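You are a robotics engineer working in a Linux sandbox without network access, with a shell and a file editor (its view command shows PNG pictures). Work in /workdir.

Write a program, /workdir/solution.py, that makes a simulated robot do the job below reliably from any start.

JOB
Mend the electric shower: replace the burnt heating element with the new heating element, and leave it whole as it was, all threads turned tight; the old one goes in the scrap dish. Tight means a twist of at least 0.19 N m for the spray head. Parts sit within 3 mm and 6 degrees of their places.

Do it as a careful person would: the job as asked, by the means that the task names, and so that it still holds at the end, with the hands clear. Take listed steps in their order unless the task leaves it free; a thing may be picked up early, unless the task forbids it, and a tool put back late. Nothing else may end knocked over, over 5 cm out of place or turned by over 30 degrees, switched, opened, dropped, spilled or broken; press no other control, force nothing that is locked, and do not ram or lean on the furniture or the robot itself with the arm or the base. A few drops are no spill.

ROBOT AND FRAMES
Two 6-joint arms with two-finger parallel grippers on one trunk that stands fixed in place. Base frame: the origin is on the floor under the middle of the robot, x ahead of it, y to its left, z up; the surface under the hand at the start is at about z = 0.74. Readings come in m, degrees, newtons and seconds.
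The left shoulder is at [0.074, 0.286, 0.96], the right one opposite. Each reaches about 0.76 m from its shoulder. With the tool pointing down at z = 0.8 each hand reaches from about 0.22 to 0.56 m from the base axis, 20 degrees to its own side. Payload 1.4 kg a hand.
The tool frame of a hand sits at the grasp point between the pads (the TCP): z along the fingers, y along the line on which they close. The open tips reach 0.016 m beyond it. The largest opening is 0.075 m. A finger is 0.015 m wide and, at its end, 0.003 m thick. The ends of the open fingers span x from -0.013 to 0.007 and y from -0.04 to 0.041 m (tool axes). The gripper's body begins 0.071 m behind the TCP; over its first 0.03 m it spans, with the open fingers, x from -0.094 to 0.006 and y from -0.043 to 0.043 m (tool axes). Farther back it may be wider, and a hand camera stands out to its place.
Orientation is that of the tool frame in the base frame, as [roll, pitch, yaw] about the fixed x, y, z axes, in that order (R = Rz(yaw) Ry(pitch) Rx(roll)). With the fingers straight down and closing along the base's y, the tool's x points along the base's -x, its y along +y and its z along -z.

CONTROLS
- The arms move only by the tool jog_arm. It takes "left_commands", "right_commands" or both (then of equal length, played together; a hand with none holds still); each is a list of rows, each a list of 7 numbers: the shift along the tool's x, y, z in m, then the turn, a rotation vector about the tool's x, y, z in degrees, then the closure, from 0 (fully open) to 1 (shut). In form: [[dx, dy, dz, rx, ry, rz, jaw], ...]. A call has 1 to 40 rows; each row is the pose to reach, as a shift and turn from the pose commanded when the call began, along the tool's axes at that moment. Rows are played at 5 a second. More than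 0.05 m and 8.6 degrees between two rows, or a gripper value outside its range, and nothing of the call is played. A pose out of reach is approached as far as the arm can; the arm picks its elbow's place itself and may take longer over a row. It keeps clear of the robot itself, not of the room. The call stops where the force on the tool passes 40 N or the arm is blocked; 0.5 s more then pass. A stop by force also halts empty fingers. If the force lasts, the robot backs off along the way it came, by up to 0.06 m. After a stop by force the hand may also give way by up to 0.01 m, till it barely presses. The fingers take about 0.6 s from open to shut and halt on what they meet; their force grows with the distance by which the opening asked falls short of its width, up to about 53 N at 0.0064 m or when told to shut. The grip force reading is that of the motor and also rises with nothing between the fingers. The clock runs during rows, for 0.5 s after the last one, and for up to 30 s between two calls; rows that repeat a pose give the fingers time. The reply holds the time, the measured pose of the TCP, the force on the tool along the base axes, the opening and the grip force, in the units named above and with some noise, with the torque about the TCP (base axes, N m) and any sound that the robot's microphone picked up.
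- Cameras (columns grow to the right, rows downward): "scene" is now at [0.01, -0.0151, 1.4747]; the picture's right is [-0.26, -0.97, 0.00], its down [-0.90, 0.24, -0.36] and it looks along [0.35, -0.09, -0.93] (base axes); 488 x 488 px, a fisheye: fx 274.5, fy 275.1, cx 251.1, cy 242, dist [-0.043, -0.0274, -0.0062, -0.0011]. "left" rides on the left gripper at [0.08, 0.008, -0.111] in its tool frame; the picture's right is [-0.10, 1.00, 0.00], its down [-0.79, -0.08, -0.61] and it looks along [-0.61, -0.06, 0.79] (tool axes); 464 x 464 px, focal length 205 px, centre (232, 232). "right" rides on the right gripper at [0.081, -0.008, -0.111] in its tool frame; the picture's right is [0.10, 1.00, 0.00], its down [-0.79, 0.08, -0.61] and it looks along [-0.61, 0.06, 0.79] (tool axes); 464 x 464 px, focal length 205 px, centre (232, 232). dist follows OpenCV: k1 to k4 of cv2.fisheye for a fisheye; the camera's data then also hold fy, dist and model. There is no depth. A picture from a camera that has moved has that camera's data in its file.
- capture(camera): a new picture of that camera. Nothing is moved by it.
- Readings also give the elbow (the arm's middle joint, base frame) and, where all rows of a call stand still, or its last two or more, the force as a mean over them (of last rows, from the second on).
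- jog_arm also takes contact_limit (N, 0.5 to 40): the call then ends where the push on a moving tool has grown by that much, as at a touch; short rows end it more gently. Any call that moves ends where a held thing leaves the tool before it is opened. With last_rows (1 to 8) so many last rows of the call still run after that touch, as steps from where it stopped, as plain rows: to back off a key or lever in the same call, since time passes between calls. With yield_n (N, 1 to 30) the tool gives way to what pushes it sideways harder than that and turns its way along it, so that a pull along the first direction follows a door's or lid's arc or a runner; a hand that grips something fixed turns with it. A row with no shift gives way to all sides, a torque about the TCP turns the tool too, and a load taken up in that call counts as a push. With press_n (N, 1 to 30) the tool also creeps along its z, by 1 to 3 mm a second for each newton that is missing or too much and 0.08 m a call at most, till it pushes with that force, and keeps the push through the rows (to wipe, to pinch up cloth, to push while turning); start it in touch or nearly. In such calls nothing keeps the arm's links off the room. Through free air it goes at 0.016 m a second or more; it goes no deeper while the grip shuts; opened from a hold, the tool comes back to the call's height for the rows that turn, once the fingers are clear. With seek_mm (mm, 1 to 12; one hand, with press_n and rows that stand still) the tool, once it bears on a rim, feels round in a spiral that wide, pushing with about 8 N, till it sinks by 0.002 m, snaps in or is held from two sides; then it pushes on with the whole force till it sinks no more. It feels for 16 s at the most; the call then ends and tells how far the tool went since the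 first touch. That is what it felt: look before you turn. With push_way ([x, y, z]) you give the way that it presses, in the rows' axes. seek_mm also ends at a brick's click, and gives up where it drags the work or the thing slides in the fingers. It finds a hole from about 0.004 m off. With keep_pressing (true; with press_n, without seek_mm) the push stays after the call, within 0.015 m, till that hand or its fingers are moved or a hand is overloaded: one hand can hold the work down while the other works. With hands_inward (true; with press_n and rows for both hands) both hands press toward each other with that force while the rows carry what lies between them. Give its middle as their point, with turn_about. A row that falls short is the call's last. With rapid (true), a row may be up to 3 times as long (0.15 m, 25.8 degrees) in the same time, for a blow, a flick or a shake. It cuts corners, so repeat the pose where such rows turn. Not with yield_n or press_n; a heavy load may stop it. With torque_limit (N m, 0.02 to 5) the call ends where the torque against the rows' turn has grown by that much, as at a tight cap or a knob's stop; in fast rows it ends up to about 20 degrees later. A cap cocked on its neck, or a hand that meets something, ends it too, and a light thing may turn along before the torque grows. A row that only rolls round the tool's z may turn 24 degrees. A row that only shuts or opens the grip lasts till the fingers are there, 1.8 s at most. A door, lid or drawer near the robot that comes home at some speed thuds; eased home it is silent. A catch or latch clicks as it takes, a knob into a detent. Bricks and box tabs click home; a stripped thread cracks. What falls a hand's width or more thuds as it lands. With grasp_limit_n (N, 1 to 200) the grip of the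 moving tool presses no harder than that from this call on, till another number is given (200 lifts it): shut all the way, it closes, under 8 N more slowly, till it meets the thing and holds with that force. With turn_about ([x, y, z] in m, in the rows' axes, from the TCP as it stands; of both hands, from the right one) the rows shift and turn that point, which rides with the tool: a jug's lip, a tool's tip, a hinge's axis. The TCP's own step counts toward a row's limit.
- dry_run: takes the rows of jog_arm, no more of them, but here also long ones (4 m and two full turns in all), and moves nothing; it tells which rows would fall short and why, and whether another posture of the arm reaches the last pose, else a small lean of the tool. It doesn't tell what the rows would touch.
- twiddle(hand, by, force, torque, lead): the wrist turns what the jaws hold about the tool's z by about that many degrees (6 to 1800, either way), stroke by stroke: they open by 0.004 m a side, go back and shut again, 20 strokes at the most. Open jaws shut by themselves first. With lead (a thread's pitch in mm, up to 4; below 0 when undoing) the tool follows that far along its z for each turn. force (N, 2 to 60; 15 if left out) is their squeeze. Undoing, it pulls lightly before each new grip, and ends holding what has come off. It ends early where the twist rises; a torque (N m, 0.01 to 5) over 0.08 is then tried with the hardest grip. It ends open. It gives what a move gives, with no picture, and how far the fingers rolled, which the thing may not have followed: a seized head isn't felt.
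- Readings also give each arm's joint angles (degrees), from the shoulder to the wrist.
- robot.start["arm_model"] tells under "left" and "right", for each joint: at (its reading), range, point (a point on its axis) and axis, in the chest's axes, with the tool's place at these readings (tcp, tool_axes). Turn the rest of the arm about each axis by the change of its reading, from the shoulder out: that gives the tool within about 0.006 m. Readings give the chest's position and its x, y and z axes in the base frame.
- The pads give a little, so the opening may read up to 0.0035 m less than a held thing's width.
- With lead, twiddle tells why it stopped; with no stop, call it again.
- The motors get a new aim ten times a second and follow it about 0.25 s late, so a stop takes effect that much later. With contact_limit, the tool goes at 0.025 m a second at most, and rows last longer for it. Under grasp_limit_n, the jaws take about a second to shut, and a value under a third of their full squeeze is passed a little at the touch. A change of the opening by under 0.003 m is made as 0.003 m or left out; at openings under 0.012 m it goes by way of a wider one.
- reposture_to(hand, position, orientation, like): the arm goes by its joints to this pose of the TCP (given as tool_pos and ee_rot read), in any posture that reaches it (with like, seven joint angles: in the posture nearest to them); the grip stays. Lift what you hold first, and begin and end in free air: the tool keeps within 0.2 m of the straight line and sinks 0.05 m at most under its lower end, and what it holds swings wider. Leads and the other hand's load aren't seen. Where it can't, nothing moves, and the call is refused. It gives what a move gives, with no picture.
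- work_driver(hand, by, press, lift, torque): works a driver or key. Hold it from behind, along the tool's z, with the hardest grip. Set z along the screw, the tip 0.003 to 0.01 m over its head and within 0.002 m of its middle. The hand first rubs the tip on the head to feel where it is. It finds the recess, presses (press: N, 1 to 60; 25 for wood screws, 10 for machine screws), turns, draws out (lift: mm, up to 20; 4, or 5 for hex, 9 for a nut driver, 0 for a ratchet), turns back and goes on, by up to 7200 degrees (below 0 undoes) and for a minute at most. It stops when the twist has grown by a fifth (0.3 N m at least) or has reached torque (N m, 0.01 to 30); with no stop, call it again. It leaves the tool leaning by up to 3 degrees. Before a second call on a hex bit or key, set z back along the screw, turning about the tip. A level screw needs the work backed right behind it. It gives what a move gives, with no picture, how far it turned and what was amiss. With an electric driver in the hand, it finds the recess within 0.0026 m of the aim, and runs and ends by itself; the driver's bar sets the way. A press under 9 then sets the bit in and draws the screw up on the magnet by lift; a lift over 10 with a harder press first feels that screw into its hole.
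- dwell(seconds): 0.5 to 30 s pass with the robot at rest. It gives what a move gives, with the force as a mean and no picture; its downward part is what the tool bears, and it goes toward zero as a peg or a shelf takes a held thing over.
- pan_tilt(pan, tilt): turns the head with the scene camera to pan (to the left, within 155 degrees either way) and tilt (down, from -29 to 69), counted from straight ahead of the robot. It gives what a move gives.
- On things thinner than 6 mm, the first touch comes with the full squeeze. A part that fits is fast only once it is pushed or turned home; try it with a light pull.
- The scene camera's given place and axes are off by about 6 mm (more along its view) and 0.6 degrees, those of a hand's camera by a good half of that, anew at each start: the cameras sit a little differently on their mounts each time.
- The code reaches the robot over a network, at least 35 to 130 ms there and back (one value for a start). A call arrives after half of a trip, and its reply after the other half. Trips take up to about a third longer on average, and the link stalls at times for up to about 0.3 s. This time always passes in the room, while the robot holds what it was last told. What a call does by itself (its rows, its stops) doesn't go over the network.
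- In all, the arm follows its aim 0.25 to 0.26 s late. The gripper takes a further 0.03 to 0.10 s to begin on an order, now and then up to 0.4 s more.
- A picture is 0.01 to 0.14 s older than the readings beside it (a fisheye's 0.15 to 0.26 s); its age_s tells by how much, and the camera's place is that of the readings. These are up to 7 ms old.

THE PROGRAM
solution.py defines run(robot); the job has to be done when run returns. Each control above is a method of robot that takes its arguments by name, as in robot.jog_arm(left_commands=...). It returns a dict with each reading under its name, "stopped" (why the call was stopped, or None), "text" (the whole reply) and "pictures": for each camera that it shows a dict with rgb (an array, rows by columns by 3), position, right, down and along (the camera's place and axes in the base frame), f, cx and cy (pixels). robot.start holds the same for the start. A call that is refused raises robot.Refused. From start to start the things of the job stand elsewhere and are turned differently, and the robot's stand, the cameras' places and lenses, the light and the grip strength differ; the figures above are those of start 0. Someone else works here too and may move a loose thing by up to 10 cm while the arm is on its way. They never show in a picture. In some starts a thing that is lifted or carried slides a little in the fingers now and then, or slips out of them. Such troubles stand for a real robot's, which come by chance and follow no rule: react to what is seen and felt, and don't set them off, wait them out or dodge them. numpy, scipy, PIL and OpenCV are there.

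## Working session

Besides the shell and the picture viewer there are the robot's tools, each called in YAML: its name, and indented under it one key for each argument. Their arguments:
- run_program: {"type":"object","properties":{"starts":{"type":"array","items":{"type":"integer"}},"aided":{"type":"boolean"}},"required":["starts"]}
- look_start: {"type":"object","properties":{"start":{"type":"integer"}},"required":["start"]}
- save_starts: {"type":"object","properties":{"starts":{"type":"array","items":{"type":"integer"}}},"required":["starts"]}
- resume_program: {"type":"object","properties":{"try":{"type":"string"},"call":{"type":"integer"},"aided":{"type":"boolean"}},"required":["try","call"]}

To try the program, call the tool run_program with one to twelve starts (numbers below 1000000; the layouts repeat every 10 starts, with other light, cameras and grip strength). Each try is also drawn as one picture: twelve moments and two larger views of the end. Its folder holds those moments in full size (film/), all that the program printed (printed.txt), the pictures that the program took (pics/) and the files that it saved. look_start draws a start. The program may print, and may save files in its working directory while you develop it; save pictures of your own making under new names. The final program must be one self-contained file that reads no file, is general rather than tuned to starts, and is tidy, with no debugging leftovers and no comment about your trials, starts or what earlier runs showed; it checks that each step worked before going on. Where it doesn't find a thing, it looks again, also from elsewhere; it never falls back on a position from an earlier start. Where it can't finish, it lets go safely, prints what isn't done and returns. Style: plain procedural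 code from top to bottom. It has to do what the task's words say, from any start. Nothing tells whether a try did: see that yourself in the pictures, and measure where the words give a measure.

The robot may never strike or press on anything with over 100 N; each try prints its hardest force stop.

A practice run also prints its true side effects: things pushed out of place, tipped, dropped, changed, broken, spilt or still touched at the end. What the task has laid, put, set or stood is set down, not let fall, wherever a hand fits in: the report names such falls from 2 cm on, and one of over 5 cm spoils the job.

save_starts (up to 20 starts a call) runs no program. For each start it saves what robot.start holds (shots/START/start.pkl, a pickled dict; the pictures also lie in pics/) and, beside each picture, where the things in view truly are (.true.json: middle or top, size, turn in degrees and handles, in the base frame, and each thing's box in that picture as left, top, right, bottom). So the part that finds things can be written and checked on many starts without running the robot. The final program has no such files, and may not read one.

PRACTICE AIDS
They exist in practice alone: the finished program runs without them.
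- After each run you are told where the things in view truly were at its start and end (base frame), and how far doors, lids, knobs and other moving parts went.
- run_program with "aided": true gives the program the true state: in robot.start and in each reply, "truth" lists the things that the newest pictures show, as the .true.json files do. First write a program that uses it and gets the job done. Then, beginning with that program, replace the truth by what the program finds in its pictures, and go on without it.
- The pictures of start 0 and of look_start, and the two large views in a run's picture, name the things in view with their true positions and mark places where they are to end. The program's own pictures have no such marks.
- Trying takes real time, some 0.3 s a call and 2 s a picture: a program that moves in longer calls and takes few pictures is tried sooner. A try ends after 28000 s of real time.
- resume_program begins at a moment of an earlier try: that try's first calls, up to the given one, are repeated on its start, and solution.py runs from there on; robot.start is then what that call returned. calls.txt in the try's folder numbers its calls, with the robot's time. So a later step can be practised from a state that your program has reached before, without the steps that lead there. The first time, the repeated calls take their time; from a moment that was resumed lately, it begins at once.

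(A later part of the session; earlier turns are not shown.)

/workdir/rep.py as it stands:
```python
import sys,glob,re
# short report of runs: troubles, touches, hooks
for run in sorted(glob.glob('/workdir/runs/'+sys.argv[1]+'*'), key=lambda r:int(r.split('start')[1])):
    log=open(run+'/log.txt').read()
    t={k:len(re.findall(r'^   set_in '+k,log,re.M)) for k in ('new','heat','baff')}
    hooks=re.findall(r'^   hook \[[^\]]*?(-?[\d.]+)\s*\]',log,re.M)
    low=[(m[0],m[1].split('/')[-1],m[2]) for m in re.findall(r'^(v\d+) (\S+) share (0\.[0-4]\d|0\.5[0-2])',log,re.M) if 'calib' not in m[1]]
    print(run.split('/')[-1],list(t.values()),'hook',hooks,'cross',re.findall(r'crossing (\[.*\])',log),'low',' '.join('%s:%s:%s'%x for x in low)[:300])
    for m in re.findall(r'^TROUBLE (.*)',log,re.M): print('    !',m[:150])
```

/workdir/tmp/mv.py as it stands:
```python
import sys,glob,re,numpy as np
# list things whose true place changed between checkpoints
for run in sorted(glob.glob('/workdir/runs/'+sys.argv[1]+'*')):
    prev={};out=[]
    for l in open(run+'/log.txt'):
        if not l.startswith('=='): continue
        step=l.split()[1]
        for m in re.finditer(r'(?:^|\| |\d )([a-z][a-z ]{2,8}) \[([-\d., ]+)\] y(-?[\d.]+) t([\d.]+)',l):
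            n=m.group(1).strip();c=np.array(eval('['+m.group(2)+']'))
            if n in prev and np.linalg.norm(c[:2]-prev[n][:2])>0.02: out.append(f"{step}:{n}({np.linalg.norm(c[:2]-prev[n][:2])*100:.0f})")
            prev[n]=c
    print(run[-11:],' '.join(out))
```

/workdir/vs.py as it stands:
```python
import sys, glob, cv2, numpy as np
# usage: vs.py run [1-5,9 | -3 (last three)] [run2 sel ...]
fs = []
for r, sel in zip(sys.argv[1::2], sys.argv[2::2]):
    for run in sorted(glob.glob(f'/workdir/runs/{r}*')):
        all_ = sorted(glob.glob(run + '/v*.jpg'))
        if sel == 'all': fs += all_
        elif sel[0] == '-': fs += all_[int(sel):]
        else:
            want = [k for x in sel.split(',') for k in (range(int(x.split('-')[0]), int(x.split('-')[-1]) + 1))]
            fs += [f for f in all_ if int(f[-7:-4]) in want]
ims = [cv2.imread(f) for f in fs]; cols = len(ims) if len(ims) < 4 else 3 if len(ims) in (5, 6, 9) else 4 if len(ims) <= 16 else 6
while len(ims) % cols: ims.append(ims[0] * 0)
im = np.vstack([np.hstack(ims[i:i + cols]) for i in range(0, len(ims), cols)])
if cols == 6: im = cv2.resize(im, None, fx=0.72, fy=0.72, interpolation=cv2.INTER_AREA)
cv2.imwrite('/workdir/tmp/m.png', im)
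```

```bash
cd /workdir && python3 rep.py 043 && python3 tmp/mv.py 043 | cut -c1-260
```

```text
043_start10 [2, 2, 1] hook ['9.9'] cross [] low v2:spot_shower:0.20 v3:spot_shower:0.13 v33:pins:0.00
043_start11 [2, 1, 1] hook ['12.2'] cross ['[ -1.3 -23.2   1.3]'] low v2:spot_shower:0.20 v3:spot_shower:0.20 v37:see_held:0.52 v40:pins:0.00 v78:see_shower:0.48 v79:see_shower:0.48
043_start12 [2, 2, 1] hook ['10.8'] cross [] low v2:spot_shower:0.05 v3:spot_shower:0.20 v36:pins:0.00 v37:see_shower:0.36 v43:see_held:0.52
043_start13 [4, 2, 1] hook ['11.5'] cross [] low v2:spot_shower:0.07 v3:spot_shower:0.06 v34:pins:0.00
043_start14 [0, 0, 0] hook [] cross [] low v2:spot_shower:0.22 v3:spot_shower:0.10 v19:see_shower:0.26 v20:see_shower:0.28 v21:see_shower:0.32 v22:see_shower:0.32
    ! take off the spray head a turn was stopped: stopped in row 15 (right hand): the held thing left the tool; the commanded pose is now the measured one
    ! take off the spray head the fingers missed the spray head
    ! take off the spray head the left hand does not see the shower where it was
    ! take off the spray head the left hand does not see the shower where it was
043_start15 [2, 0, 0] hook [] cross [] low v2:spot_shower:0.04 v3:spot_shower:0.21 v34:pins:0.00 v44:see_loose:0.13 v45:see_loose:0.18
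    ! fit the heating chamber the heating chamber is not where it was
    ! fit the heating chamber the heating chamber is out of reach
    ! fit the heating chamber the heating chamber is out of reach
    ! fit the heating chamber the heating chamber is out of reach
043_start16 [0, 0, 0] hook [] cross [] low v2:spot_shower:0.05 v3:spot_shower:0.06
    ! fit the new element there is no free place within reach
    ! fit the new element there is no free place within reach
    ! fit the new element there is no free place within reach
    ! fit the new element there is no free place within reach
043_start17 [3, 1, 1] hook ['11.5'] cross [] low v2:spot_shower:0.12 v3:spot_shower:0.07 v33:pins:0.00
043_start18 [3, 1, 3] hook ['10.1'] cross ['[  0.1 -11.1   1.1]', '[ 0.1 17.3 -3.4]'] low v2:spot_shower:0.12 v3:spot_shower:0.07 v50:pins:0.00 v92:see_held:0.32 v93:see_loose:0.17 v94:see_loose:0.22
    ! take off the baffle plate a move was stopped: stopped in row 26 (right hand): the held thing left the tool; the commanded pose is now the measured one
    ! fit the new element the fingers missed the new element
    ! fit the baffle plate the fingers missed the baffle plate
    ! put on the spray head the spray head is not to be seen between the fingers
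043_start19 [3, 1, 1] hook ['14.7', '10.1'] cross [] low v2:spot_shower:0.17 v3:spot_shower:0.06 v43:pins:0.00
    ! lay the burnt element in the dish the burnt element is not where it was laid
043_start10 3:electric(19) 3:spray hea(19) 5:spray hea(24) 6:baffle pl(39) 7:heating c(17) 9:burnt hea(24) 10:new heati(32) 11:heating c(17) 12:baffle pl(39) 13:spray hea(24) 15:electric(19) 15:spray hea(19)
043_start11 3:electric(15) 3:spray hea(15) 5:spray hea(24) 6:baffle pl(38) 7:heating c(17) 9:burnt hea(25) 10:new heati(28) 11:heating c(17) 12:baffle pl(38) 13:spray hea(24) 15:electric(15) 15:spray hea(15)
043_start12 3:electric(18) 3:spray hea(18) 5:spray hea(24) 6:baffle pl(39) 7:heating c(16) 9:burnt hea(21) 10:new heati(35) 11:heating c(14) 12:baffle pl(38) 13:spray hea(23) 15:electric(19) 15:spray hea(19)
043_start13 3:electric(14) 3:spray hea(13) 5:spray hea(24) 6:baffle pl(35) 7:heating c(38) 9:burnt hea(31) 10:new heati(24) 11:heating c(37) 12:baffle pl(35) 13:spray hea(23) 15:electric(13) 15:spray hea(13)
043_start14 3:electric(14) 3:spray hea(13)
043_start15 3:electric(13) 3:spray hea(12) 5:spray hea(23) 6:baffle pl(39) 7:heating c(17) 9:burnt hea(21) 10:new heati(34) 10r2:heating c(6)
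043_start16 3:electric(16) 3:spray hea(16) 5:spray hea(23) 6:baffle pl(39) 7:heating c(16) 9:burnt hea(36) end:new heati(19)
043_start17 3:electric(15) 3:spray hea(14) 5:spray hea(23) 6:baffle pl(39) 7:heating c(16) 9:burnt hea(29) 10:new heati(25) 11:heating c(16) 12:baffle pl(38) 13:spray hea(23) 15:electric(15) 15:spray hea(14)
043_start18 3:electric(11) 3:spray hea(10) 5:spray hea(23) 5r2:baffle pl(38) 7:heating c(16) 9:burnt hea(25) 9r2:new heati(20) 10:new heati(9) 11:heating c(16) 11r2:baffle pl(9) 12:baffle pl(35) 13:spray hea(23) 15:electric(11) 15:spray hea(10)
043_start19 3:electric(13) 3:spray hea(12) 5:spray hea(24) 6:baffle pl(39) 7:heating c(17) 8r2:burnt hea(26) 10:new heati(29) 11:heating c(17) 12:baffle pl(39) 13:spray hea(24) 15:electric(13) 15:spray hea(12)
```

```bash
cd /workdir && awk '/^== 4 /,/^== 4r2 /' runs/043_start14/log.txt | cut -c1-215 | sed -n '12,60p' | grep -v "jaws"
```

```text
  #47 t66 unscrew_head/grip_seated/travel r n7 p[389.4 -37.3 897.1] lag[1.8 1.  1.9][ 0.4 -0.6  0.2] F[-1.3, -0.9, -1.2] T[0.01, 0.0, 0.02] w0.0748 
v15 unscrew_head/grip_seated/see_shower share 0.77 [379.2 -40.6 741.7] yaw104.5 tilt[-0.  -0.1]
  #49 t69 unscrew_head/grip_seated/settle r n3 p[387.8 -39.7 871. ] lag[-0.1  0.9  3.8][ 0.4 -0.3  0.3] F[0.2, 0.5, 0.7] T[0.01, 0.02, 0.01] w0.0748 
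  #50 t70 take_off_head/unscrew_head/grip_seated r n1 p[387.3 -40.7 860.4] lag[-0.7  0.3  3.2][ 0.6 -0.3  0.3] F[-0.2, 1.1, 0.3] T[-0.03, 0.01, -0.03] w0.0748 
  #52 t73 take_off_head/unscrew_head/stroke r n7 p[389.3 -41.  861. ] lag[-1.1 -0.8 -1.2][ 0.   0.4 -0.6] F[-3.7, -0.5, 0.5] T[-0.15, -0.23, -0.05] w0.0572 
  #54 t78 unscrew_head/grip_anew/stroke r n13 p[385.  -38.2 858.2] lag[-1.7  0.  -2.3][-0.4  0.7  0.4] F[-0.8, -0.1, 0.4] T[0.03, -0.01, 0.02] w0.075 
  #56 t83 take_off_head/unscrew_head/stroke r n15 p[390.3 -42.6 859.7] lag[-0.1 -2.4 -3.5][-0.8  0.5 -0.8] F[2.8, 4.5, -0.4] T[-0.31, 0.04, -0.07] w0.0572 
  #58 t87 unscrew_head/grip_anew/stroke r n13 p[384.6 -36.4 859.1] lag[-2.1  1.8 -2.4][-0.2  0.3  0.5] F[2.4, 0.9, 0.6] T[-0.02, 0.05, 0.03] w0.075 
  #60 t92 take_off_head/unscrew_head/stroke r n15 p[390.2 -42.7 860.1] lag[-0.2 -2.4 -4.1][-0.4  0.5 -0.5] F[2.5, 2.5, -0.6] T[-0.24, -0.04, -0.05] w0.057 
  #62 t96 unscrew_head/grip_anew/stroke r n13 p[384.8 -37.  859.9] lag[-1.9  1.2 -2.6][-0.4  0.4  0.6] F[1.9, 1.4, -0.6] T[0.04, 0.02, 0.03] w0.075 
  #64 t102 take_off_head/unscrew_head/stroke r n15 p[390.6 -41.9 860.8] lag[ 0.2 -1.6 -4.4][-0.2  0.5 -0.8] F[-0.2, 0.9, 0.0] T[-0.03, -0.19, -0.06] w0.057 
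  #66 t106 unscrew_head/grip_anew/stroke r n13 p[385.3 -37.  861.3] lag[-1.4  1.2 -2.2][0.  0.3 0.4] F[3.5, 2.4, 0.5] T[-0.06, -0.01, 0.04] w0.0748 
  #68 t111 take_off_head/unscrew_head/stroke r n15 p[390.1 -43.3 862.1] lag[-0.3 -3.  -4.1][-0.6  0.7 -0.7] F[2.7, 1.2, 1.4] T[0.08, 0.1, -0.03] w0.0568 
  #70 t115 unscrew_head/grip_anew/stroke r n13 p[385.2 -38.4 861.7] lag[-1.4 -0.1 -2.8][-0.3  0.5  0.5] F[0.8, 0.5, 0.4] T[-0.01, -0.01, 0.03] w0.0748 
  #72 t120 take_off_head/unscrew_head/stroke r n15 p[390.4 -43.2 862.7] lag[ 0.  -2.9 -4.5][-0.4  0.6 -0.9] F[1.6, 1.8, -0.7] T[-0.12, -0.01, -0.03] w0.0563 
  #74 t125 unscrew_head/grip_anew/stroke r n13 p[385.4 -38.3 862.3] lag[-1.2 -0.  -3.1][-0.3  0.5  0.6] F[1.2, 1.0, -0.8] T[-0.03, 0.03, 0.02] w0.075 
  #76 t130 take_off_head/unscrew_head/stroke r n15 p[390.4 -43.3 863.4] lag[ 0.  -3.  -4.8][-0.5  0.6 -0.7] F[-0.7, -1.0, 1.3] T[0.23, -0.04, -0.02] w0.0559 
  #78 t134 unscrew_head/grip_anew/stroke r n13 p[384.9 -38.6 864.4] lag[-1.7 -0.3 -2. ][-0.4  0.4  0.5] F[-3.1, -1.9, -0.7] T[0.03, -0.03, 0.04] w0.0748 
  #80 t139 take_off_head/unscrew_head/stroke r n15 p[389.8 -43.8 865.7] lag[-0.6 -3.5 -3.5][-0.4  0.9 -0.9] F[-0.6, -1.3, 0.0] T[0.05, -0.26, -0.02] w0.0557 
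  #82 t144 unscrew_head/grip_anew/stroke r n13 p[385.1 -38.4 864.7] lag[-1.5 -0.1 -2.7][-0.1  0.4  0.4] F[-2.6, -0.5, -0.5] T[-0.01, -0.03, 0.01] w0.0748 
  #84 t149 take_off_head/unscrew_head/stroke r n15 p[390.6 -42.6 866.9] lag[ 0.3 -2.3 -2.9][-0.8  0.4 -0.1] F[0.8, -0.3, 0.2] T[0.02, 0.03, -0.01] w0.0557 
  #86 t153 unscrew_head/grip_anew/stroke r n13 p[385.8 -37.4 865.9] lag[-0.8  0.9 -2.2][-0.2  0.3  0.6] F[4.6, 2.5, 0.6] T[-0.02, 0.03, 0.03] w0.0746 
  #88 t158 take_off_head/unscrew_head/stroke r n15 p[392.2 -41.6 868.2] lag[ 1.9 -1.3 -1.6][-0.1  0.1 -0.3] F[2.4, 2.1, -0.2] T[-0.06, -0.03, -0.01] w0.0557 
  #89 t160 take_off_head/unscrew_head r n6 p[390.9 -41.8 884.5] lag[ 1.  -1.4 -7.8][-0.5  0.3 -0.1] F[0.5, 0.9, -1.4] T[-0.01, -0.02, 0.01] w0.0557 
  #90 t161 take_off_head/unscrew_head r n1 p[391.1 -42.2 866.4] lag[ 1.  -1.9 -0.8][-0.5 -0.2 -0.1] F[1.4, 0.6, 2.1] T[0.1, -0.14, -0.03] w0.0557 
  #92 t165 unscrew_head/grip_anew/stroke r n13 p[385.3 -36.9 865.6] lag[-1.3  1.4 -2.5][-0.2  0.3  0.5] F[2.1, 0.5, 0.2] T[-0.01, 0.04, 0.06] w0.0746 
  #94 t171 take_off_head/unscrew_head/stroke r n15 p[407.5 -20.5 875.1] lag[17.2 19.8  5.3][ 4.2 -4.7 -0.3] F[0.7, 0.4, 0.1] T[0.0, -0.01, 0.01] w0.0 stopped in row 15 (right hand): the held thing left the tool; the
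TROUBLE take off the spray head a turn was stopped: stopped in row 15 (right hand): the held thing left the tool; the commanded pose is now the measured one
```

```bash
cd /workdir && grep -E "^  #(9[0-9]|10[0-9]) " runs/043_start14/log.txt | cut -c1-250; grep -E "^== 4r" runs/043_start14/log.txt | cut -c1-330; for s in 10 11 12 13 15 16 17 18 19; do grep -B1 -E "take_off_head/unscrew_head r n6" runs/043_start$s/log.txt | sed -E 's/.*p\[([^]]*)\] lag(\[[^]]*\]).*/\1 \2/' | tr '\n' '|'; echo; done; python3 vs.py 043_start14 15-22
```

```text
  #90 t161 take_off_head/unscrew_head r n1 p[391.1 -42.2 866.4] lag[ 1.  -1.9 -0.8][-0.5 -0.2 -0.1] F[1.4, 0.6, 2.1] T[0.1, -0.14, -0.03] w0.0557 
  #91 t162 unscrew_head/grip_anew/jaws r n1 p[390.  -42.8 864.1] lag[-0.1 -2.5 -3.1][-0.6 -0.2 -0.2] F[1.2, 1.0, -0.3] T[-0.02, 0.02, 0.02] w0.0746 
  #92 t165 unscrew_head/grip_anew/stroke r n13 p[385.3 -36.9 865.6] lag[-1.3  1.4 -2.5][-0.2  0.3  0.5] F[2.1, 0.5, 0.2] T[-0.01, 0.04, 0.06] w0.0746 
  #93 t167 grip_anew/grip/jaws r n1 p[385.9 -36.9 865.6] lag[-0.7  1.4 -2.5][0.1 0.2 0.3] F[0.2, -0.3, -0.3] T[0.02, -0.05, 0.01] w0.0557 
  #94 t171 take_off_head/unscrew_head/stroke r n15 p[407.5 -20.5 875.1] lag[17.2 19.8  5.3][ 4.2 -4.7 -0.3] F[0.7, 0.4, 0.1] T[0.0, -0.01, 0.01] w0.0 stopped in row 15 (right hand): the held thing left the tool; the commanded pose is now the measured
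  #95 t171 get_clear/relax l n1 p[363.6  35.7 791.5] lag[-1.6 -0.9 -1.4][-0.3  0.6  0.4] F[1.0, -0.2, -2.3] T[0.18, 0.09, -0.08] w0.026 
  #95 t171 get_clear/relax r n1 p[404.9 -22.6 875.3] lag[-2.6 -2.1 -1.8][-0.5  0.5  0. ] F[0.4, 0.1, -0.3] T[-0.02, 0.0, -0.01] w0.0 
  #96 t172 get_clear/jaws r n1 p[405.  -23.2 877.7] lag[-2.5 -2.7  0.6][-0.7  0.6 -0.1] F[-0.3, -1.4, 0.2] T[0.05, -0.02, 0.01] w0.0251 
  #97 t174 get_clear r n3 p[401.7 -27.  904.8] lag[-3.  -4.1 -2.2][-0.9  1.  -0.2] F[4.3, 3.1, 0.8] T[-0.06, 0.04, 0.04] w0.0251 
  #98 t175 get_clear/jaws l n1 p[364.1  35.1 792.7] lag[-1.1 -1.5 -0.2][-0.7  0.7  0.2] F[0.2, -0.5, -0.6] T[0.01, 0.01, 0.01] w0.051 
  #99 t176 get_clear l n3 p[363.   54.9 816.6] lag[ 3.6 -5.1  5.4][-1.8 -0.5  0.3] F[0.3, -1.4, -1.7] T[0.02, -0.02, 0.02] w0.051 
  #100 t177 get_clear/lift r n1 p[401.1 -26.8 904.3] lag[-3.6 -3.9 -2.7][-1.   1.1 -0.1] F[0.8, -0.6, 0.7] T[-0.01, 0.01, 0.02] w0.0251 
  #101 t178 get_clear/renew_aim r n0 p[403.3 -24.3 904.7] lag[-1.4 -1.4 -2.3][-0.5  0.5  0. ] F[0.0, 0.7, -0.1] T[-0.03, 0.0, 0.0] w0.0251 
  #102 t180 get_clear/lift l n7 p[358.4  60.  917.8] lag[ 0.7 -0.9  3.2][-1.6 -0.3  0.3] F[-2.2, 0.1, -0.7] T[-0.05, -0.03, 0.03] w0.051 
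  #103 t180 hold_pipe/watch_shower/jaws l n1 p[357.8  59.4 918. ] lag[ 0.1 -1.5  3.4][-1.5 -0.3  0.2] F[-0.2, -0.9, 0.5] T[0.01, -0.02, -0.03] w0.075 
  #104 t182 hold_pipe/watch_shower/travel l n3 p[353.9  83.5 893.7] lag[ 2.6 -5.2  8.4][-2.1 -0.9 -0.2] F[1.1, 0.0, -0.7] T[-0.01, 0.05, -0.01] w0.075 
  #106 t185 take_off_head/hold_pipe/jaws l n1 p[353.9  84.5 892.5] lag[ 2.6 -4.2  7.2][-1.9 -1.   0.1] F[0.2, 0.4, -0.5] T[-0.01, 0.0, 0.04] w0.055 
  #107 t187 take_off_head/hold_pipe/settle l n7 p[381.9  36.3 800.7] lag[ 4.8 -2.8  8.6][-1.5 -0.9  0.6] F[-0.4, -0.1, -0.6] T[0.06, 0.0, -0.04] w0.055 
  #108 t188 take_off_head/hold_pipe/settle l n2 p[377.9  36.1 796. ] lag[ 4.7 -5.2 10.8][-1.8 -1.1  0.3] F[-0.7, -0.1, 1.7] T[-0.03, 0.06, 0.0] w0.055 
  #109 t189 take_off_head/hold_pipe/settle l n2 p[376.2  37.5 791.8] lag[ 3.7 -6.1  9.7][-1.9 -0.7  0.3] F[-0.5, 0.5, 1.6] T[0.04, 0.05, 0.02] w0.055 
== 4r2 call 102 t=179.5 electric  [0.397, -0.032, 0.77] y-78.0 t0 [0.74, 0.8] | new heati [0.417, -0.336, 0.752] y77.0 t90 [0.74, 0.765] | spray hea [0.4, -0.049, 0.83] y34.0 t0 [0.794, 0.866] | scrap dis [0.476, 0.182, 0.752] y-101.0 t0 [0.74, 0.765] | card hold [0.51, -0.271, 0.747] y-104.0 t0 [0.74, 0.754]
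== 4r3 call 133 t=220.6 electric  [0.399, -0.029, 0.77] y-77.0 t0 [0.74, 0.8] | new heati [0.417, -0.336, 0.752] y77.0 t90 [0.74, 0.765] | spray hea [0.384, -0.057, 0.825] y56.0 t24 [0.76, 0.89] | scrap dis [0.476, 0.182, 0.752] y-101.0 t0 [0.74, 0.765] | card hold [0.51, -0.271, 0.747] y-104.0 t0 [0.74, 0.754]
== 4r4 call 142 t=230.4 electric  [0.399, -0.029, 0.77] y-77.0 t0 [0.74, 0.8] | new heati [0.417, -0.336, 0.752] y77.0 t90 [0.74, 0.765] | heating c [0.403, -0.046, 0.793] y-77.0 t0 [0.765, 0.821] | spray hea [0.384, -0.057, 0.825] y56.0 t24 [0.76, 0.89] | scrap dis [0.476, 0.182, 0.752] y-101.0 t0 [0.74, 0.765] | card hold [0.5
387.5 -43.9 870.  [ 0.2 -2.4 -2.3]|387.6 -43.7 888.1 [ 0.8 -2.1 -6.6]|
394.6 -30.2 869.9 [-0.4 -1.9 -3.5]|394.3 -29.8 890.2 [-0.1 -1.2 -5.5]|
374.5 -44.5 872.  [ 0.7 -2.5 -0.9]|374.9 -43.8 889.5 [ 1.5 -1.6 -5.8]|
383.9 -42.1 868.7 [ 0.7 -2.2 -1.6]|382.7 -41.6 885.9 [-0.1 -1.6 -6.8]|
387.9 -47.3 869.3 [ 0.8 -1.1 -1.9]|386.  -46.8 888.5 [-0.8 -0.6 -5.1]|
365.2 -61.3 867.8 [-0.7 -2.9 -2.5]|366.4 -60.1 885.6 [ 0.8 -1.8 -7.2]|
378.4 -47.  867.  [-0.3 -2.8 -3.9]|379.5 -45.2 887.  [ 1.1 -1.  -6.4]|
389.  -30.7 869.6 [-0.7 -1.5 -2.4]|388.8 -30.5 887.1 [-0.3 -1.1 -7.3]|
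406.3 -23.3 874.3 [ 0.2 -1.2 -3.2]|407.8 -22.1 898.3 [ 2.5  0.4 -1.4]|
```

View /workdir/tmp/m.png

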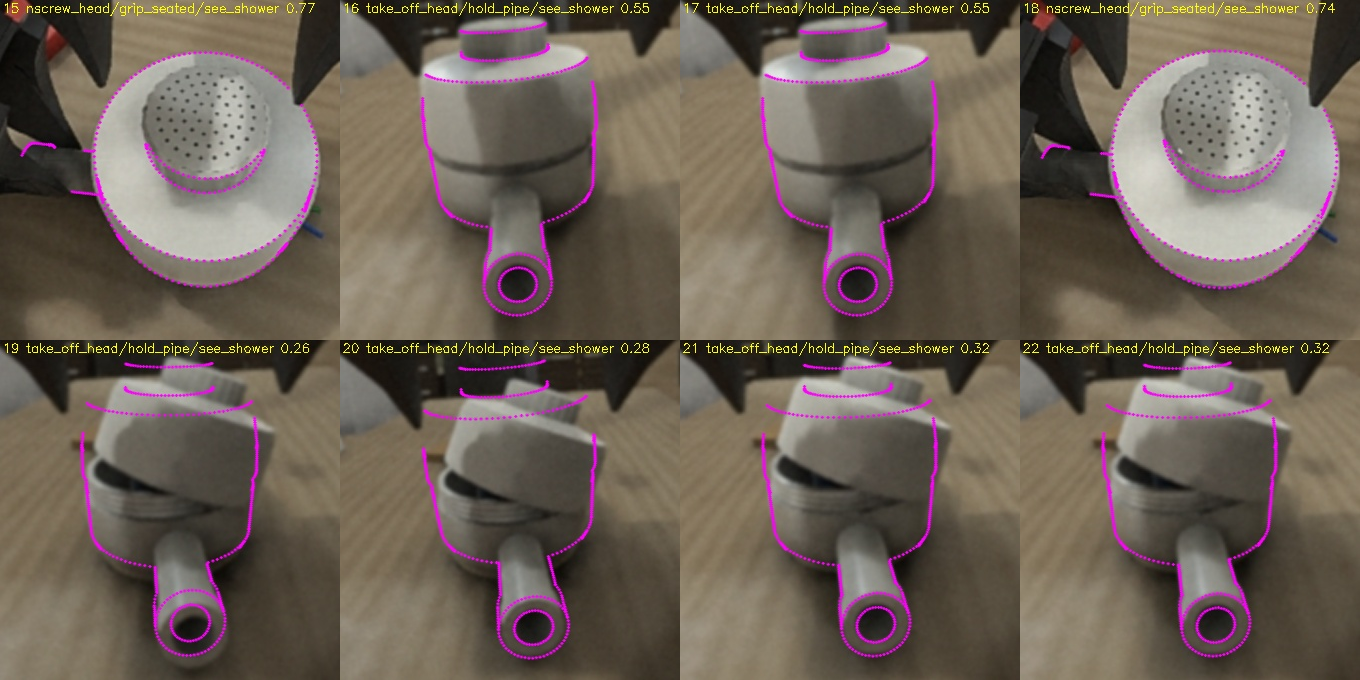

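```bash
cd /workdir && awk '/^== 4r2 /,/^== 4r3 /' runs/043_start14/log.txt | tail -9 | cut -c1-200; echo ---18; grep -B7 -E "^TROUBLE (fit the new|fit the baffle|put on)" runs/043_start18/log.txt | grep -vE "settle" | cut -c1-190; grep -E "^== (9|9r2|11|11r2|12|12r2) " runs/043_start18/log.txt | sed -E 's/(electric|scrap|card|burnt)[^|]*\|?//g' | cut -c1-330
```

```text
  #127 t213 get_clear/relax l n1 p[377.2  41.9 782.3] lag[-0.1 -0.2 -1.1][-0.2  0.3  0.4] F[0.2, -0.2, -0.8] T[0.17, 0.03, -0.01] w0.0262 
  #127 t213 get_clear/relax r n1 p[408.3 -54.9 874.3] lag[ 1.6 -2.3 -0. ][-0.2 -0.1 -0.2] F[-0.5, -0.1, -0.6] T[0.01, -0.02, -0.01] w0.0 
  #128 t214 get_clear/jaws r n1 p[412.9 -50.3 874.5] lag[6.2 2.3 0.2][ 0.7 -1.3 -0.5] F[0.8, -0.4, 0.7] T[0.01, -0.03, 0.03] w0.0246 
  #129 t215 get_clear r n3 p[405.4 -52.7 899.9] lag[-0.1 -0.6 -4.5][-0.3  0.2 -0.2] F[-0.1, 0.8, -1.6] T[0.01, -0.05, -0.01] w0.0251 
  #130 t216 get_clear/jaws l n1 p[377.4  40.8 783.3] lag[ 0.1 -1.3 -0.1][-0.6  0.4  0.2] F[-0.1, 0.0, -0.1] T[0.06, 0.04, -0.01] w0.0513 
  #131 t218 get_clear l n3 p[377.1  60.4 807.8] lag[ 4.5 -4.6  5.2][-1.8 -0.7  0.3] F[0.4, -0.8, -1.0] T[-0.02, -0.01, 0.04] w0.0513 
  #132 t218 get_clear/lift r n1 p[405.8 -52.8 900.5] lag[ 0.4 -0.7 -3.9][-0.3  0.2 -0.2] F[0.6, -0.8, 0.3] T[-0.01, 0.0, -0.02] w0.0251 
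  #133 t221 get_clear/lift l n8 p[371.7  62.9 917.9] lag[ 1.  -3.   3.8][-1.5 -0.4  0.1] F[1.1, -0.6, -1.5] T[-0.01, -0.04, 0.0] w0.0513 
== 4r3 call 133 t=220.6 electric  [0.399, -0.029, 0.77] y-77.0 t0 [0.74, 0.8] | new heati [0.417, -0.336, 0.752] y77.0 t90 [0.74, 0.765] | spray hea [0.384, -0.057, 0.825] y56.0 t24 [0.76, 0.89] | scr
---18
  #241 t339 hand_over/see_in_depth/travel l n2 p[461.8  86.3 887.9] lag[-2.5  1.5  0.8][ 0.2 -0.3  0.3] F[-3.4, -1.4, -0.3] T[0.02, -0.04, 0.02] w0.049 
v43 hand_over/see_in_depth/see_offered share 0.62 [454.  -22.2 855.9] yaw85.2 tilt[-0.9 50.5]
   crossing [  0.1 -11.1   1.1]
  #245 t342 fit_part/fetch/hand_over l n1 p[469.8  22.2 870.7] lag[-0.1  2.2  2.3][-0.2 -0.2  0.2] F[-0.5, -0.5, 1.5] T[0.01, 0.04, 0.01] w0.049 
  #246 t348 close_on/grip/jaws l n1 p[470.1  22.  871.3] lag[0.2 2.  2.9][-0.3 -0.3  0.3] F[-0.7, 0.8, -0.5] T[-0.03, 0.02, -0.11] w0.0334 
TROUBLE fit the new element the fingers missed the new element
--
v72 fetch/pick_up/see_loose share 0.75 [ 303.8 -419.6  737.9] yaw-0.6 tilt[0.8 0. ]
v73 fetch/pick_up/see_loose share 0.75 [ 303.8 -419.6  737.9] yaw-0.4 tilt[1.2 0.1]
  #331 t448 fit_part/fetch/pick_up r n1 p[ 320.9 -423.6  770.7] lag[-0.9 -0.1  1.9][-0.1 -0.1  0.2] F[-0.9, 0.2, 0.7] T[0.03, 0.01, -0.06] w0.046 
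  #332 t449 close_on/grip/jaws r n1 p[ 321.4 -424.   770.4] lag[-0.4 -0.5  1.6][-0.2 -0.1  0.2] F[-0.2, 0.2, 0.3] T[0.03, 0.0, -0.01] w0.0 
TROUBLE fit the baffle plate the fingers missed the baffle plate
--
  #379 t499 fit_part/fetch/pick_up r n1 p[ 340.6 -263.5  812.2] lag[0.7 2.1 1.9][ 0.2 -0.1  0.2] F[-0.7, -0.3, 0.5] T[-0.03, 0.05, 0.01] w0.075 
  #380 t500 close_on/grip/jaws r n1 p[ 341.2 -264.1  811.5] lag[1.3 1.5 1.2][ 0.2 -0.2  0.2] F[1.2, 0.8, 1.4] T[-0.06, 0.02, -0.01] w0.0557 
  #381 t502 fetch/pick_up/lift r n3 p[ 338.  -265.2  843. ] lag[-1.3  0.5 -2.7][0.1 0.2 0.2] F[1.1, 1.7, -1.4] T[-0.02, -0.02, 0.03] w0.056 
v92 fetch/pick_up/see_held share 0.32 [ 318.1 -270.8  767.7] yaw96.5 tilt[3.6 0.7]
TROUBLE put on the spray head the spray head is not to be seen between the fingers
== 9 call 201 t=293.0  new heati [0.361, -0.157, 0.752] y-30.0 t90 [0.74, 0.765] | heating c [0.271, -0.146, 0.768] y-51.0 t0 [0.74, 0.796] | spray hea [0.343, -0.265, 0.776] y-8.0 t0 [0.74, 0.812] |   
== 9r2 call 251 t=352.9  baffle pl [0.311, -0.425, 0.752] y-119.0 t0 [0.74, 0.765] | new heati [0.467, 0.007, 0.894] y-110.0 t62 [0.87, 0.919] | heating c [0.271, -0.146, 0.768] y-51.0 t0 [0.74, 0.796] | spray hea [0.343, -0.265, 0.776] y-8.0 t0 [0.74, 0.812] |   
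== 11 call 322 t=438.3  baffle pl [0.311, -0.425, 0.752] y-119.0 t0 [0.74, 0.765] | new heati [0.387, -0.037, 0.791] y-72.0 t0 [0.766, 0.815] | heating c [0.387, -0.037, 0.793] y-73.0 t0 [0.765, 0.821] | spray hea [0.343, -0.265, 0.776] y-8.0 t0 [0.74, 0.812] |   
== 11r2 call 338 t=455.4  baffle pl [0.394, -0.381, 0.752] y-120.0 t0 [0.74, 0.765] | new heati [0.387, -0.037, 0.791] y-72.0 t0 [0.766, 0.815] | heating c [0.387, -0.037, 0.793] y-73.0 t0 [0.765, 0.821] | spray hea [0.343, -0.265, 0.776] y-8.0 t0 [0.74, 0.812] |   
== 12 call 370 t=490.9  baffle pl [0.386, -0.036, 0.828] y-62.0 t0 [0.815, 0.84] | new heati [0.387, -0.037, 0.791] y-72.0 t0 [0.766, 0.815] | heating c [0.387, -0.037, 0.793] y-73.0 t0 [0.765, 0.821] | spray hea [0.343, -0.265, 0.776] y-8.0 t0 [0.74, 0.812] |   
== 12r2 call 390 t=508.3  baffle pl [0.386, -0.036, 0.828] y-62.0 t0 [0.815, 0.84] | new heati [0.387, -0.037, 0.791] y-72.0 t0 [0.766, 0.815] | heating c [0.387, -0.037, 0.793] y-73.0 t0 [0.765, 0.821] | spray hea [0.34, -0.263, 0.776] y-8.0 t0 [0.74, 0.812] |   
```

```bash
cd /workdir && awk '/^== 8 /,/^== 9 /' runs/043_start19/log.txt | grep -E "^v|dish|TROUB|^==" | cut -c1-150; awk '/^== 10 /,/^== 10r3 /' runs/043_start15/log.txt | grep -E "^v|dry|TROUB|^==" | cut -c1-220; python3 vs.py 043_start18 90-96 043_start19 27-31
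```

```text
== 8 call 160 t=248.0 electric  [0.399, -0.018, 0.77] y-66.0 t0 [0.74, 0.8] | new heati [0.473, -0.317, 0.771] y-67.0 t0 [0.747, 0.796] | heating c [0
   dish [501.8 184.  744. ] [ 98.9 133.3]
  #163 t255 scrap/look_into_dish/carry r n11 p[490.8 171.4 888.7] lag[ 2.4 -3.   1. ][-0.1  0.1 -0.6] F[1.9, 4.4, 0.4] T[-0.04, 0.04, -0.02] w0.0239 
v23 scrap/look_into_dish/see_held share 0.97 [494.7 170.2 833. ] yaw136.9 tilt[-20.2 -20.8]
   dish [500.5 192.8 744. ] [110.7 143.1]
v24 scrap/lay/see_loose share 0.53 [482.8 190.5 752.5] yaw41.2 tilt[43.5 37.3]
v25 scrap/lay/see_loose share 0.53 [482.7 190.4 752.6] yaw40.7 tilt[43.6 37.2]
TROUBLE lay the burnt element in the dish the burnt element is not where it was laid
== 8r2 call 175 t=266.3 electric  [0.399, -0.018, 0.77] y-66.0 t0 [0.74, 0.8] | new heati [0.473, -0.317, 0.771] y-67.0 t0 [0.747, 0.796] | heating c 
   dish [501.2 183.  744. ] [ 98.5 132.6]
v26 pick_up/locate/see_loose share 0.65 [355.2  13.2 750.2] yaw-63.7 tilt[-26.5  50.8]
v27 pick_up/locate/see_loose share 0.66 [355.4  14.  748.9] yaw-63.0 tilt[-26.4  50.8]
v28 pick_up/locate/see_loose share 0.85 [474.5 167.9 753.6] yaw-139.1 tilt[43.5 37.3]
v29 pick_up/locate/see_loose share 0.85 [474.3 168.  754.2] yaw-139.3 tilt[43.5 37.3]
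v30 scrap/pick_up/see_loose share 0.82 [474.2 169.2 756.2] yaw-138.1 tilt[42.9 38. ]
v31 scrap/pick_up/see_loose share 0.82 [474.2 169.2 756.2] yaw-138.1 tilt[42.9 38. ]
v32 scrap/pick_up/see_held share 0.96 [472.1 171.1 786.5] yaw164.7 tilt[42.9 38. ]
   dish [478.5 200.5 744. ] [93. 69.]
  #196 t294 scrap/look_into_dish/carry l n10 p[457.9 211.9 873.2] lag[-1.3  1.1 -2. ][0.3 0.6 0.4] F[1.3, 0.1, -0.7] T[0.04, -0.02, -0.01] w0.0239 
v33 scrap/look_into_dish/see_held share 0.96 [435.4 211.6 853.8] yaw-13.3 tilt[ 52.8 -12.2]
   dish [489.1 174.7 744. ] [101.4 130.9]
v34 scrap/lay/see_loose share 0.84 [523.1 165.7 755.2] yaw165.5 tilt[-55.   16.1]
v35 scrap/lay/see_loose share 0.85 [522.2 166.1 756.6] yaw164.8 tilt[-55.  16.]
== 9 call 203 t=302.6 electric  [0.399, -0.018, 0.77] y-66.0 t0 [0.74, 0.8] | baffle pl [0.322, -0.421, 0.752] y-117.0 t0 [0.74, 0.765] | new heati [0
== 10 call 224 t=332.8 electric  [0.381, -0.023, 0.77] y-76.0 t0 [0.74, 0.8] | baffle pl [0.292, -0.424, 0.752] y-118.0 t0 [0.74, 0.765] | new heati [0.385, -0.04, 0.791] y-76.0 t0 [0.766, 0.815] | heating c [0.256, -0.1
v44 fetch/pick_up/see_loose share 0.13 [ 241.6 -173.2  740.1] yaw128.6 tilt[-0.  0.]
v45 fetch/pick_up/see_loose share 0.18 [ 238.3 -185.   740. ] yaw128.6 tilt[0.  0.1]
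TROUBLE fit the heating chamber the heating chamber is not where it was
== 10r2 call 235 t=342.6 electric  [0.381, -0.023, 0.77] y-76.0 t0 [0.74, 0.8] | baffle pl [0.292, -0.424, 0.752] y-118.0 t0 [0.74, 0.765] | new heati [0.385, -0.04, 0.791] y-76.0 t0 [0.766, 0.815] | heating c [0.211, -0
  dry right hand would fall short: row 3 (row 3: the arm would meet the robot's body; short by 0.035 m and 0.0 degrees; no clear posture reaches the last pose from here; it does with the tool turned by [-14
v46 pick_up/locate/see_loose share 0.87 [ 206.6 -192.3  737.9] yaw0.0 tilt[ 0.4 -0.1]
v47 pick_up/locate/see_loose share 0.87 [ 206.6 -192.1  737.6] yaw0.1 tilt[ 0.5 -0. ]
  dry right hand would fall short: row 2, 3 (row 2: the arm would meet the robot's body; short by 0.012 m and 8.0 degrees; no clear posture reaches the last pose from here; it does with the tool turned by [
  dry right hand would fall short: row 2, 3 (row 2: the arm would meet the robot's body; short by 0.019 m and 12.0 degrees; no clear posture reaches the last pose from here; it does with the tool turned by 
  dry right hand would fall short: row 2, 3 (row 2: the arm would meet the robot's body; short by 0.014 m and 1.0 degrees; no clear posture reaches the last pose from here; it does with the tool turned by [
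  dry right hand would fall short: row 2, 3 (row 2: the arm would meet the robot's body; short by 0.018 m and 2.0 degrees; no clear posture reaches the last pose from here; it does with the tool turned by [
  dry right hand would fall short: row 2, 3 (row 2: the arm would meet the robot's body; short by 0.02 m and 5.0 degrees; no clear posture reaches the last pose from here; it does with the tool turned by [-
  dry right hand would fall short: row 1, 2, 3 (row 1: the arm would meet the robot's body; short by 0.009 m and 12.0 degrees; another posture of the arm reaches the last pose)
  dry right hand would fall short: row 1, 2, 3 (row 1: the arm would meet the robot's body; short by 0.01 m and 14.0 degrees; no clear posture reaches the last pose from here; it does with the tool turned b
  dry right hand would fall short: row 1, 2, 3 (row 1: the arm would meet the robot's body; short by 0.012 m and 16.0 degrees; no clear posture reaches the last pose from here; it does with the tool turned 
  dry right hand would fall short: row 2, 3 (row 2: the arm would meet the robot's body; short by 0.013 m and 8.0 degrees; no clear posture reaches the last pose from here; it does with the tool turned by [
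  dry right hand would fall short: row 2, 3 (row 2: the arm would meet the robot's body; short by 0.006 m and 4.0 degrees; no clear posture reaches the last pose from here; it does with the tool turned by [
  dry right hand would fall short: row 1, 2, 3 (row 1: the arm would meet the robot's body; short by 0.015 m and 29.0 degrees; no clear posture reaches the last pose from here; it does with the tool turned 
  dry right hand would fall short: row 1, 2, 3 (row 1: the arm would meet the robot's body; short by 0.016 m and 31.0 degrees; no clear posture reaches the last pose from here; it does with the tool turned 
  dry right hand would fall short: row 1, 2, 3 (row 1: the arm would meet the robot's body; short by 0.017 m and 32.0 degrees; no clear posture reaches the last pose from here; it does with the tool turned 
  dry right hand would fall short: row 1, 2, 3 (row 1: the arm would meet the robot's body; short by 0.019 m and 34.0 degrees; no clear posture reaches the last pose from here)
  dry right hand would fall short: row 2, 3 (row 2: the arm would meet the robot's body; short by 0.012 m and 8.0 degrees; no clear posture reaches the last pose from here; it does with the tool turned by [
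  dry right hand would fall short: row 2, 3 (row 2: the arm would meet the robot's body; short by 0.019 m and 12.0 degrees; no clear posture reaches the last pose from here; it does with the tool turned by 
  dry right hand would fall short: row 2, 3 (row 2: the arm would meet the robot's body; short by 0.014 m and 1.0 degrees; no clear posture reaches the last pose from here; it does with the tool turned by [
  dry right hand would fall short: row 2, 3 (row 2: the arm would meet the robot's body; short by 0.018 m and 2.0 degrees; no clear posture reaches the last pose from here; it does with the tool turned by [
  dry right hand would fall short: row 2, 3 (row 2: the arm would meet the robot's body; short by 0.02 m and 5.0 degrees; no clear posture reaches the last pose from here; it does with the tool turned by [-
  dry right hand would fall short: row 2, 3 (row 2: the arm would meet the robot's body; short by 0.023 m and 10.0 degrees; no clear posture reaches the last pose from here; it does with the tool turned by 
  dry right hand would fall short: row 1, 2, 3 (row 1: the arm would meet the robot's body; short by 0.009 m and 12.0 degrees; another posture of the arm reaches the last pose)
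  dry right hand would fall short: row 1, 2, 3 (row 1: the arm would meet the robot's body; short by 0.01 m and 14.0 degrees; no clear posture reaches the last pose from here; it does with the tool turned b
  dry right hand would fall short: row 1, 2, 3 (row 1: the arm would meet the robot's body; short by 0.012 m and 16.0 degrees; no clear posture reaches the last pose from here; it does with the tool turned 
  dry right hand would fall short: row 1, 2, 3 (row 1: the arm would meet the robot's body; short by 0.013 m and 17.0 degrees; no clear posture reaches the last pose from here; it does with the tool turned 
  dry right hand would fall short: row 2, 3 (row 2: the arm would meet the robot's body; short by 0.013 m and 8.0 degrees; no clear posture reaches the last pose from here; it does with the tool turned by [
  dry right hand would fall short: row 2, 3 (row 2: the arm would meet the robot's body; short by 0.006 m and 4.0 degrees; no clear posture reaches the last pose from here; it does with the tool turned by [
  dry right hand would fall short: row 1, 2, 3 (row 1: the arm would meet the robot's body; short by 0.015 m and 29.0 degrees; no clear posture reaches the last pose from here; it does with the tool turned 
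  dry right hand would fall short: row 1, 2, 3 (row 1: the arm would meet the robot's body; short by 0.016 m and 31.0 degrees; no clear posture reaches the last pose from here; it does with the tool turned 
  dry right hand would fall short: row 1, 2, 3 (row 1: the arm would meet the robot's body; short by 0.017 m and 32.0 degrees; no clear posture reaches the last pose from here; it does with the tool turned 
  dry right hand would fall short: row 1, 2, 3 (row 1: the arm would meet the robot's body; short by 0.019 m and 34.0 degrees; no clear posture reaches the last pose from here)
TROUBLE fit the heating chamber the heating chamber is out of reach
== 10r3 call 277 t=356.9 electric  [0.381, -0.023, 0.77] y-76.0 t0 [0.74, 0.8] | baffle pl [0.292, -0.424, 0.752] y-118.0 t0 [0.74, 0.765] | new heati [0.385, -0.04, 0.791] y-76.0 t0 [0.766, 0.815] | heating c [0.211, -0
```

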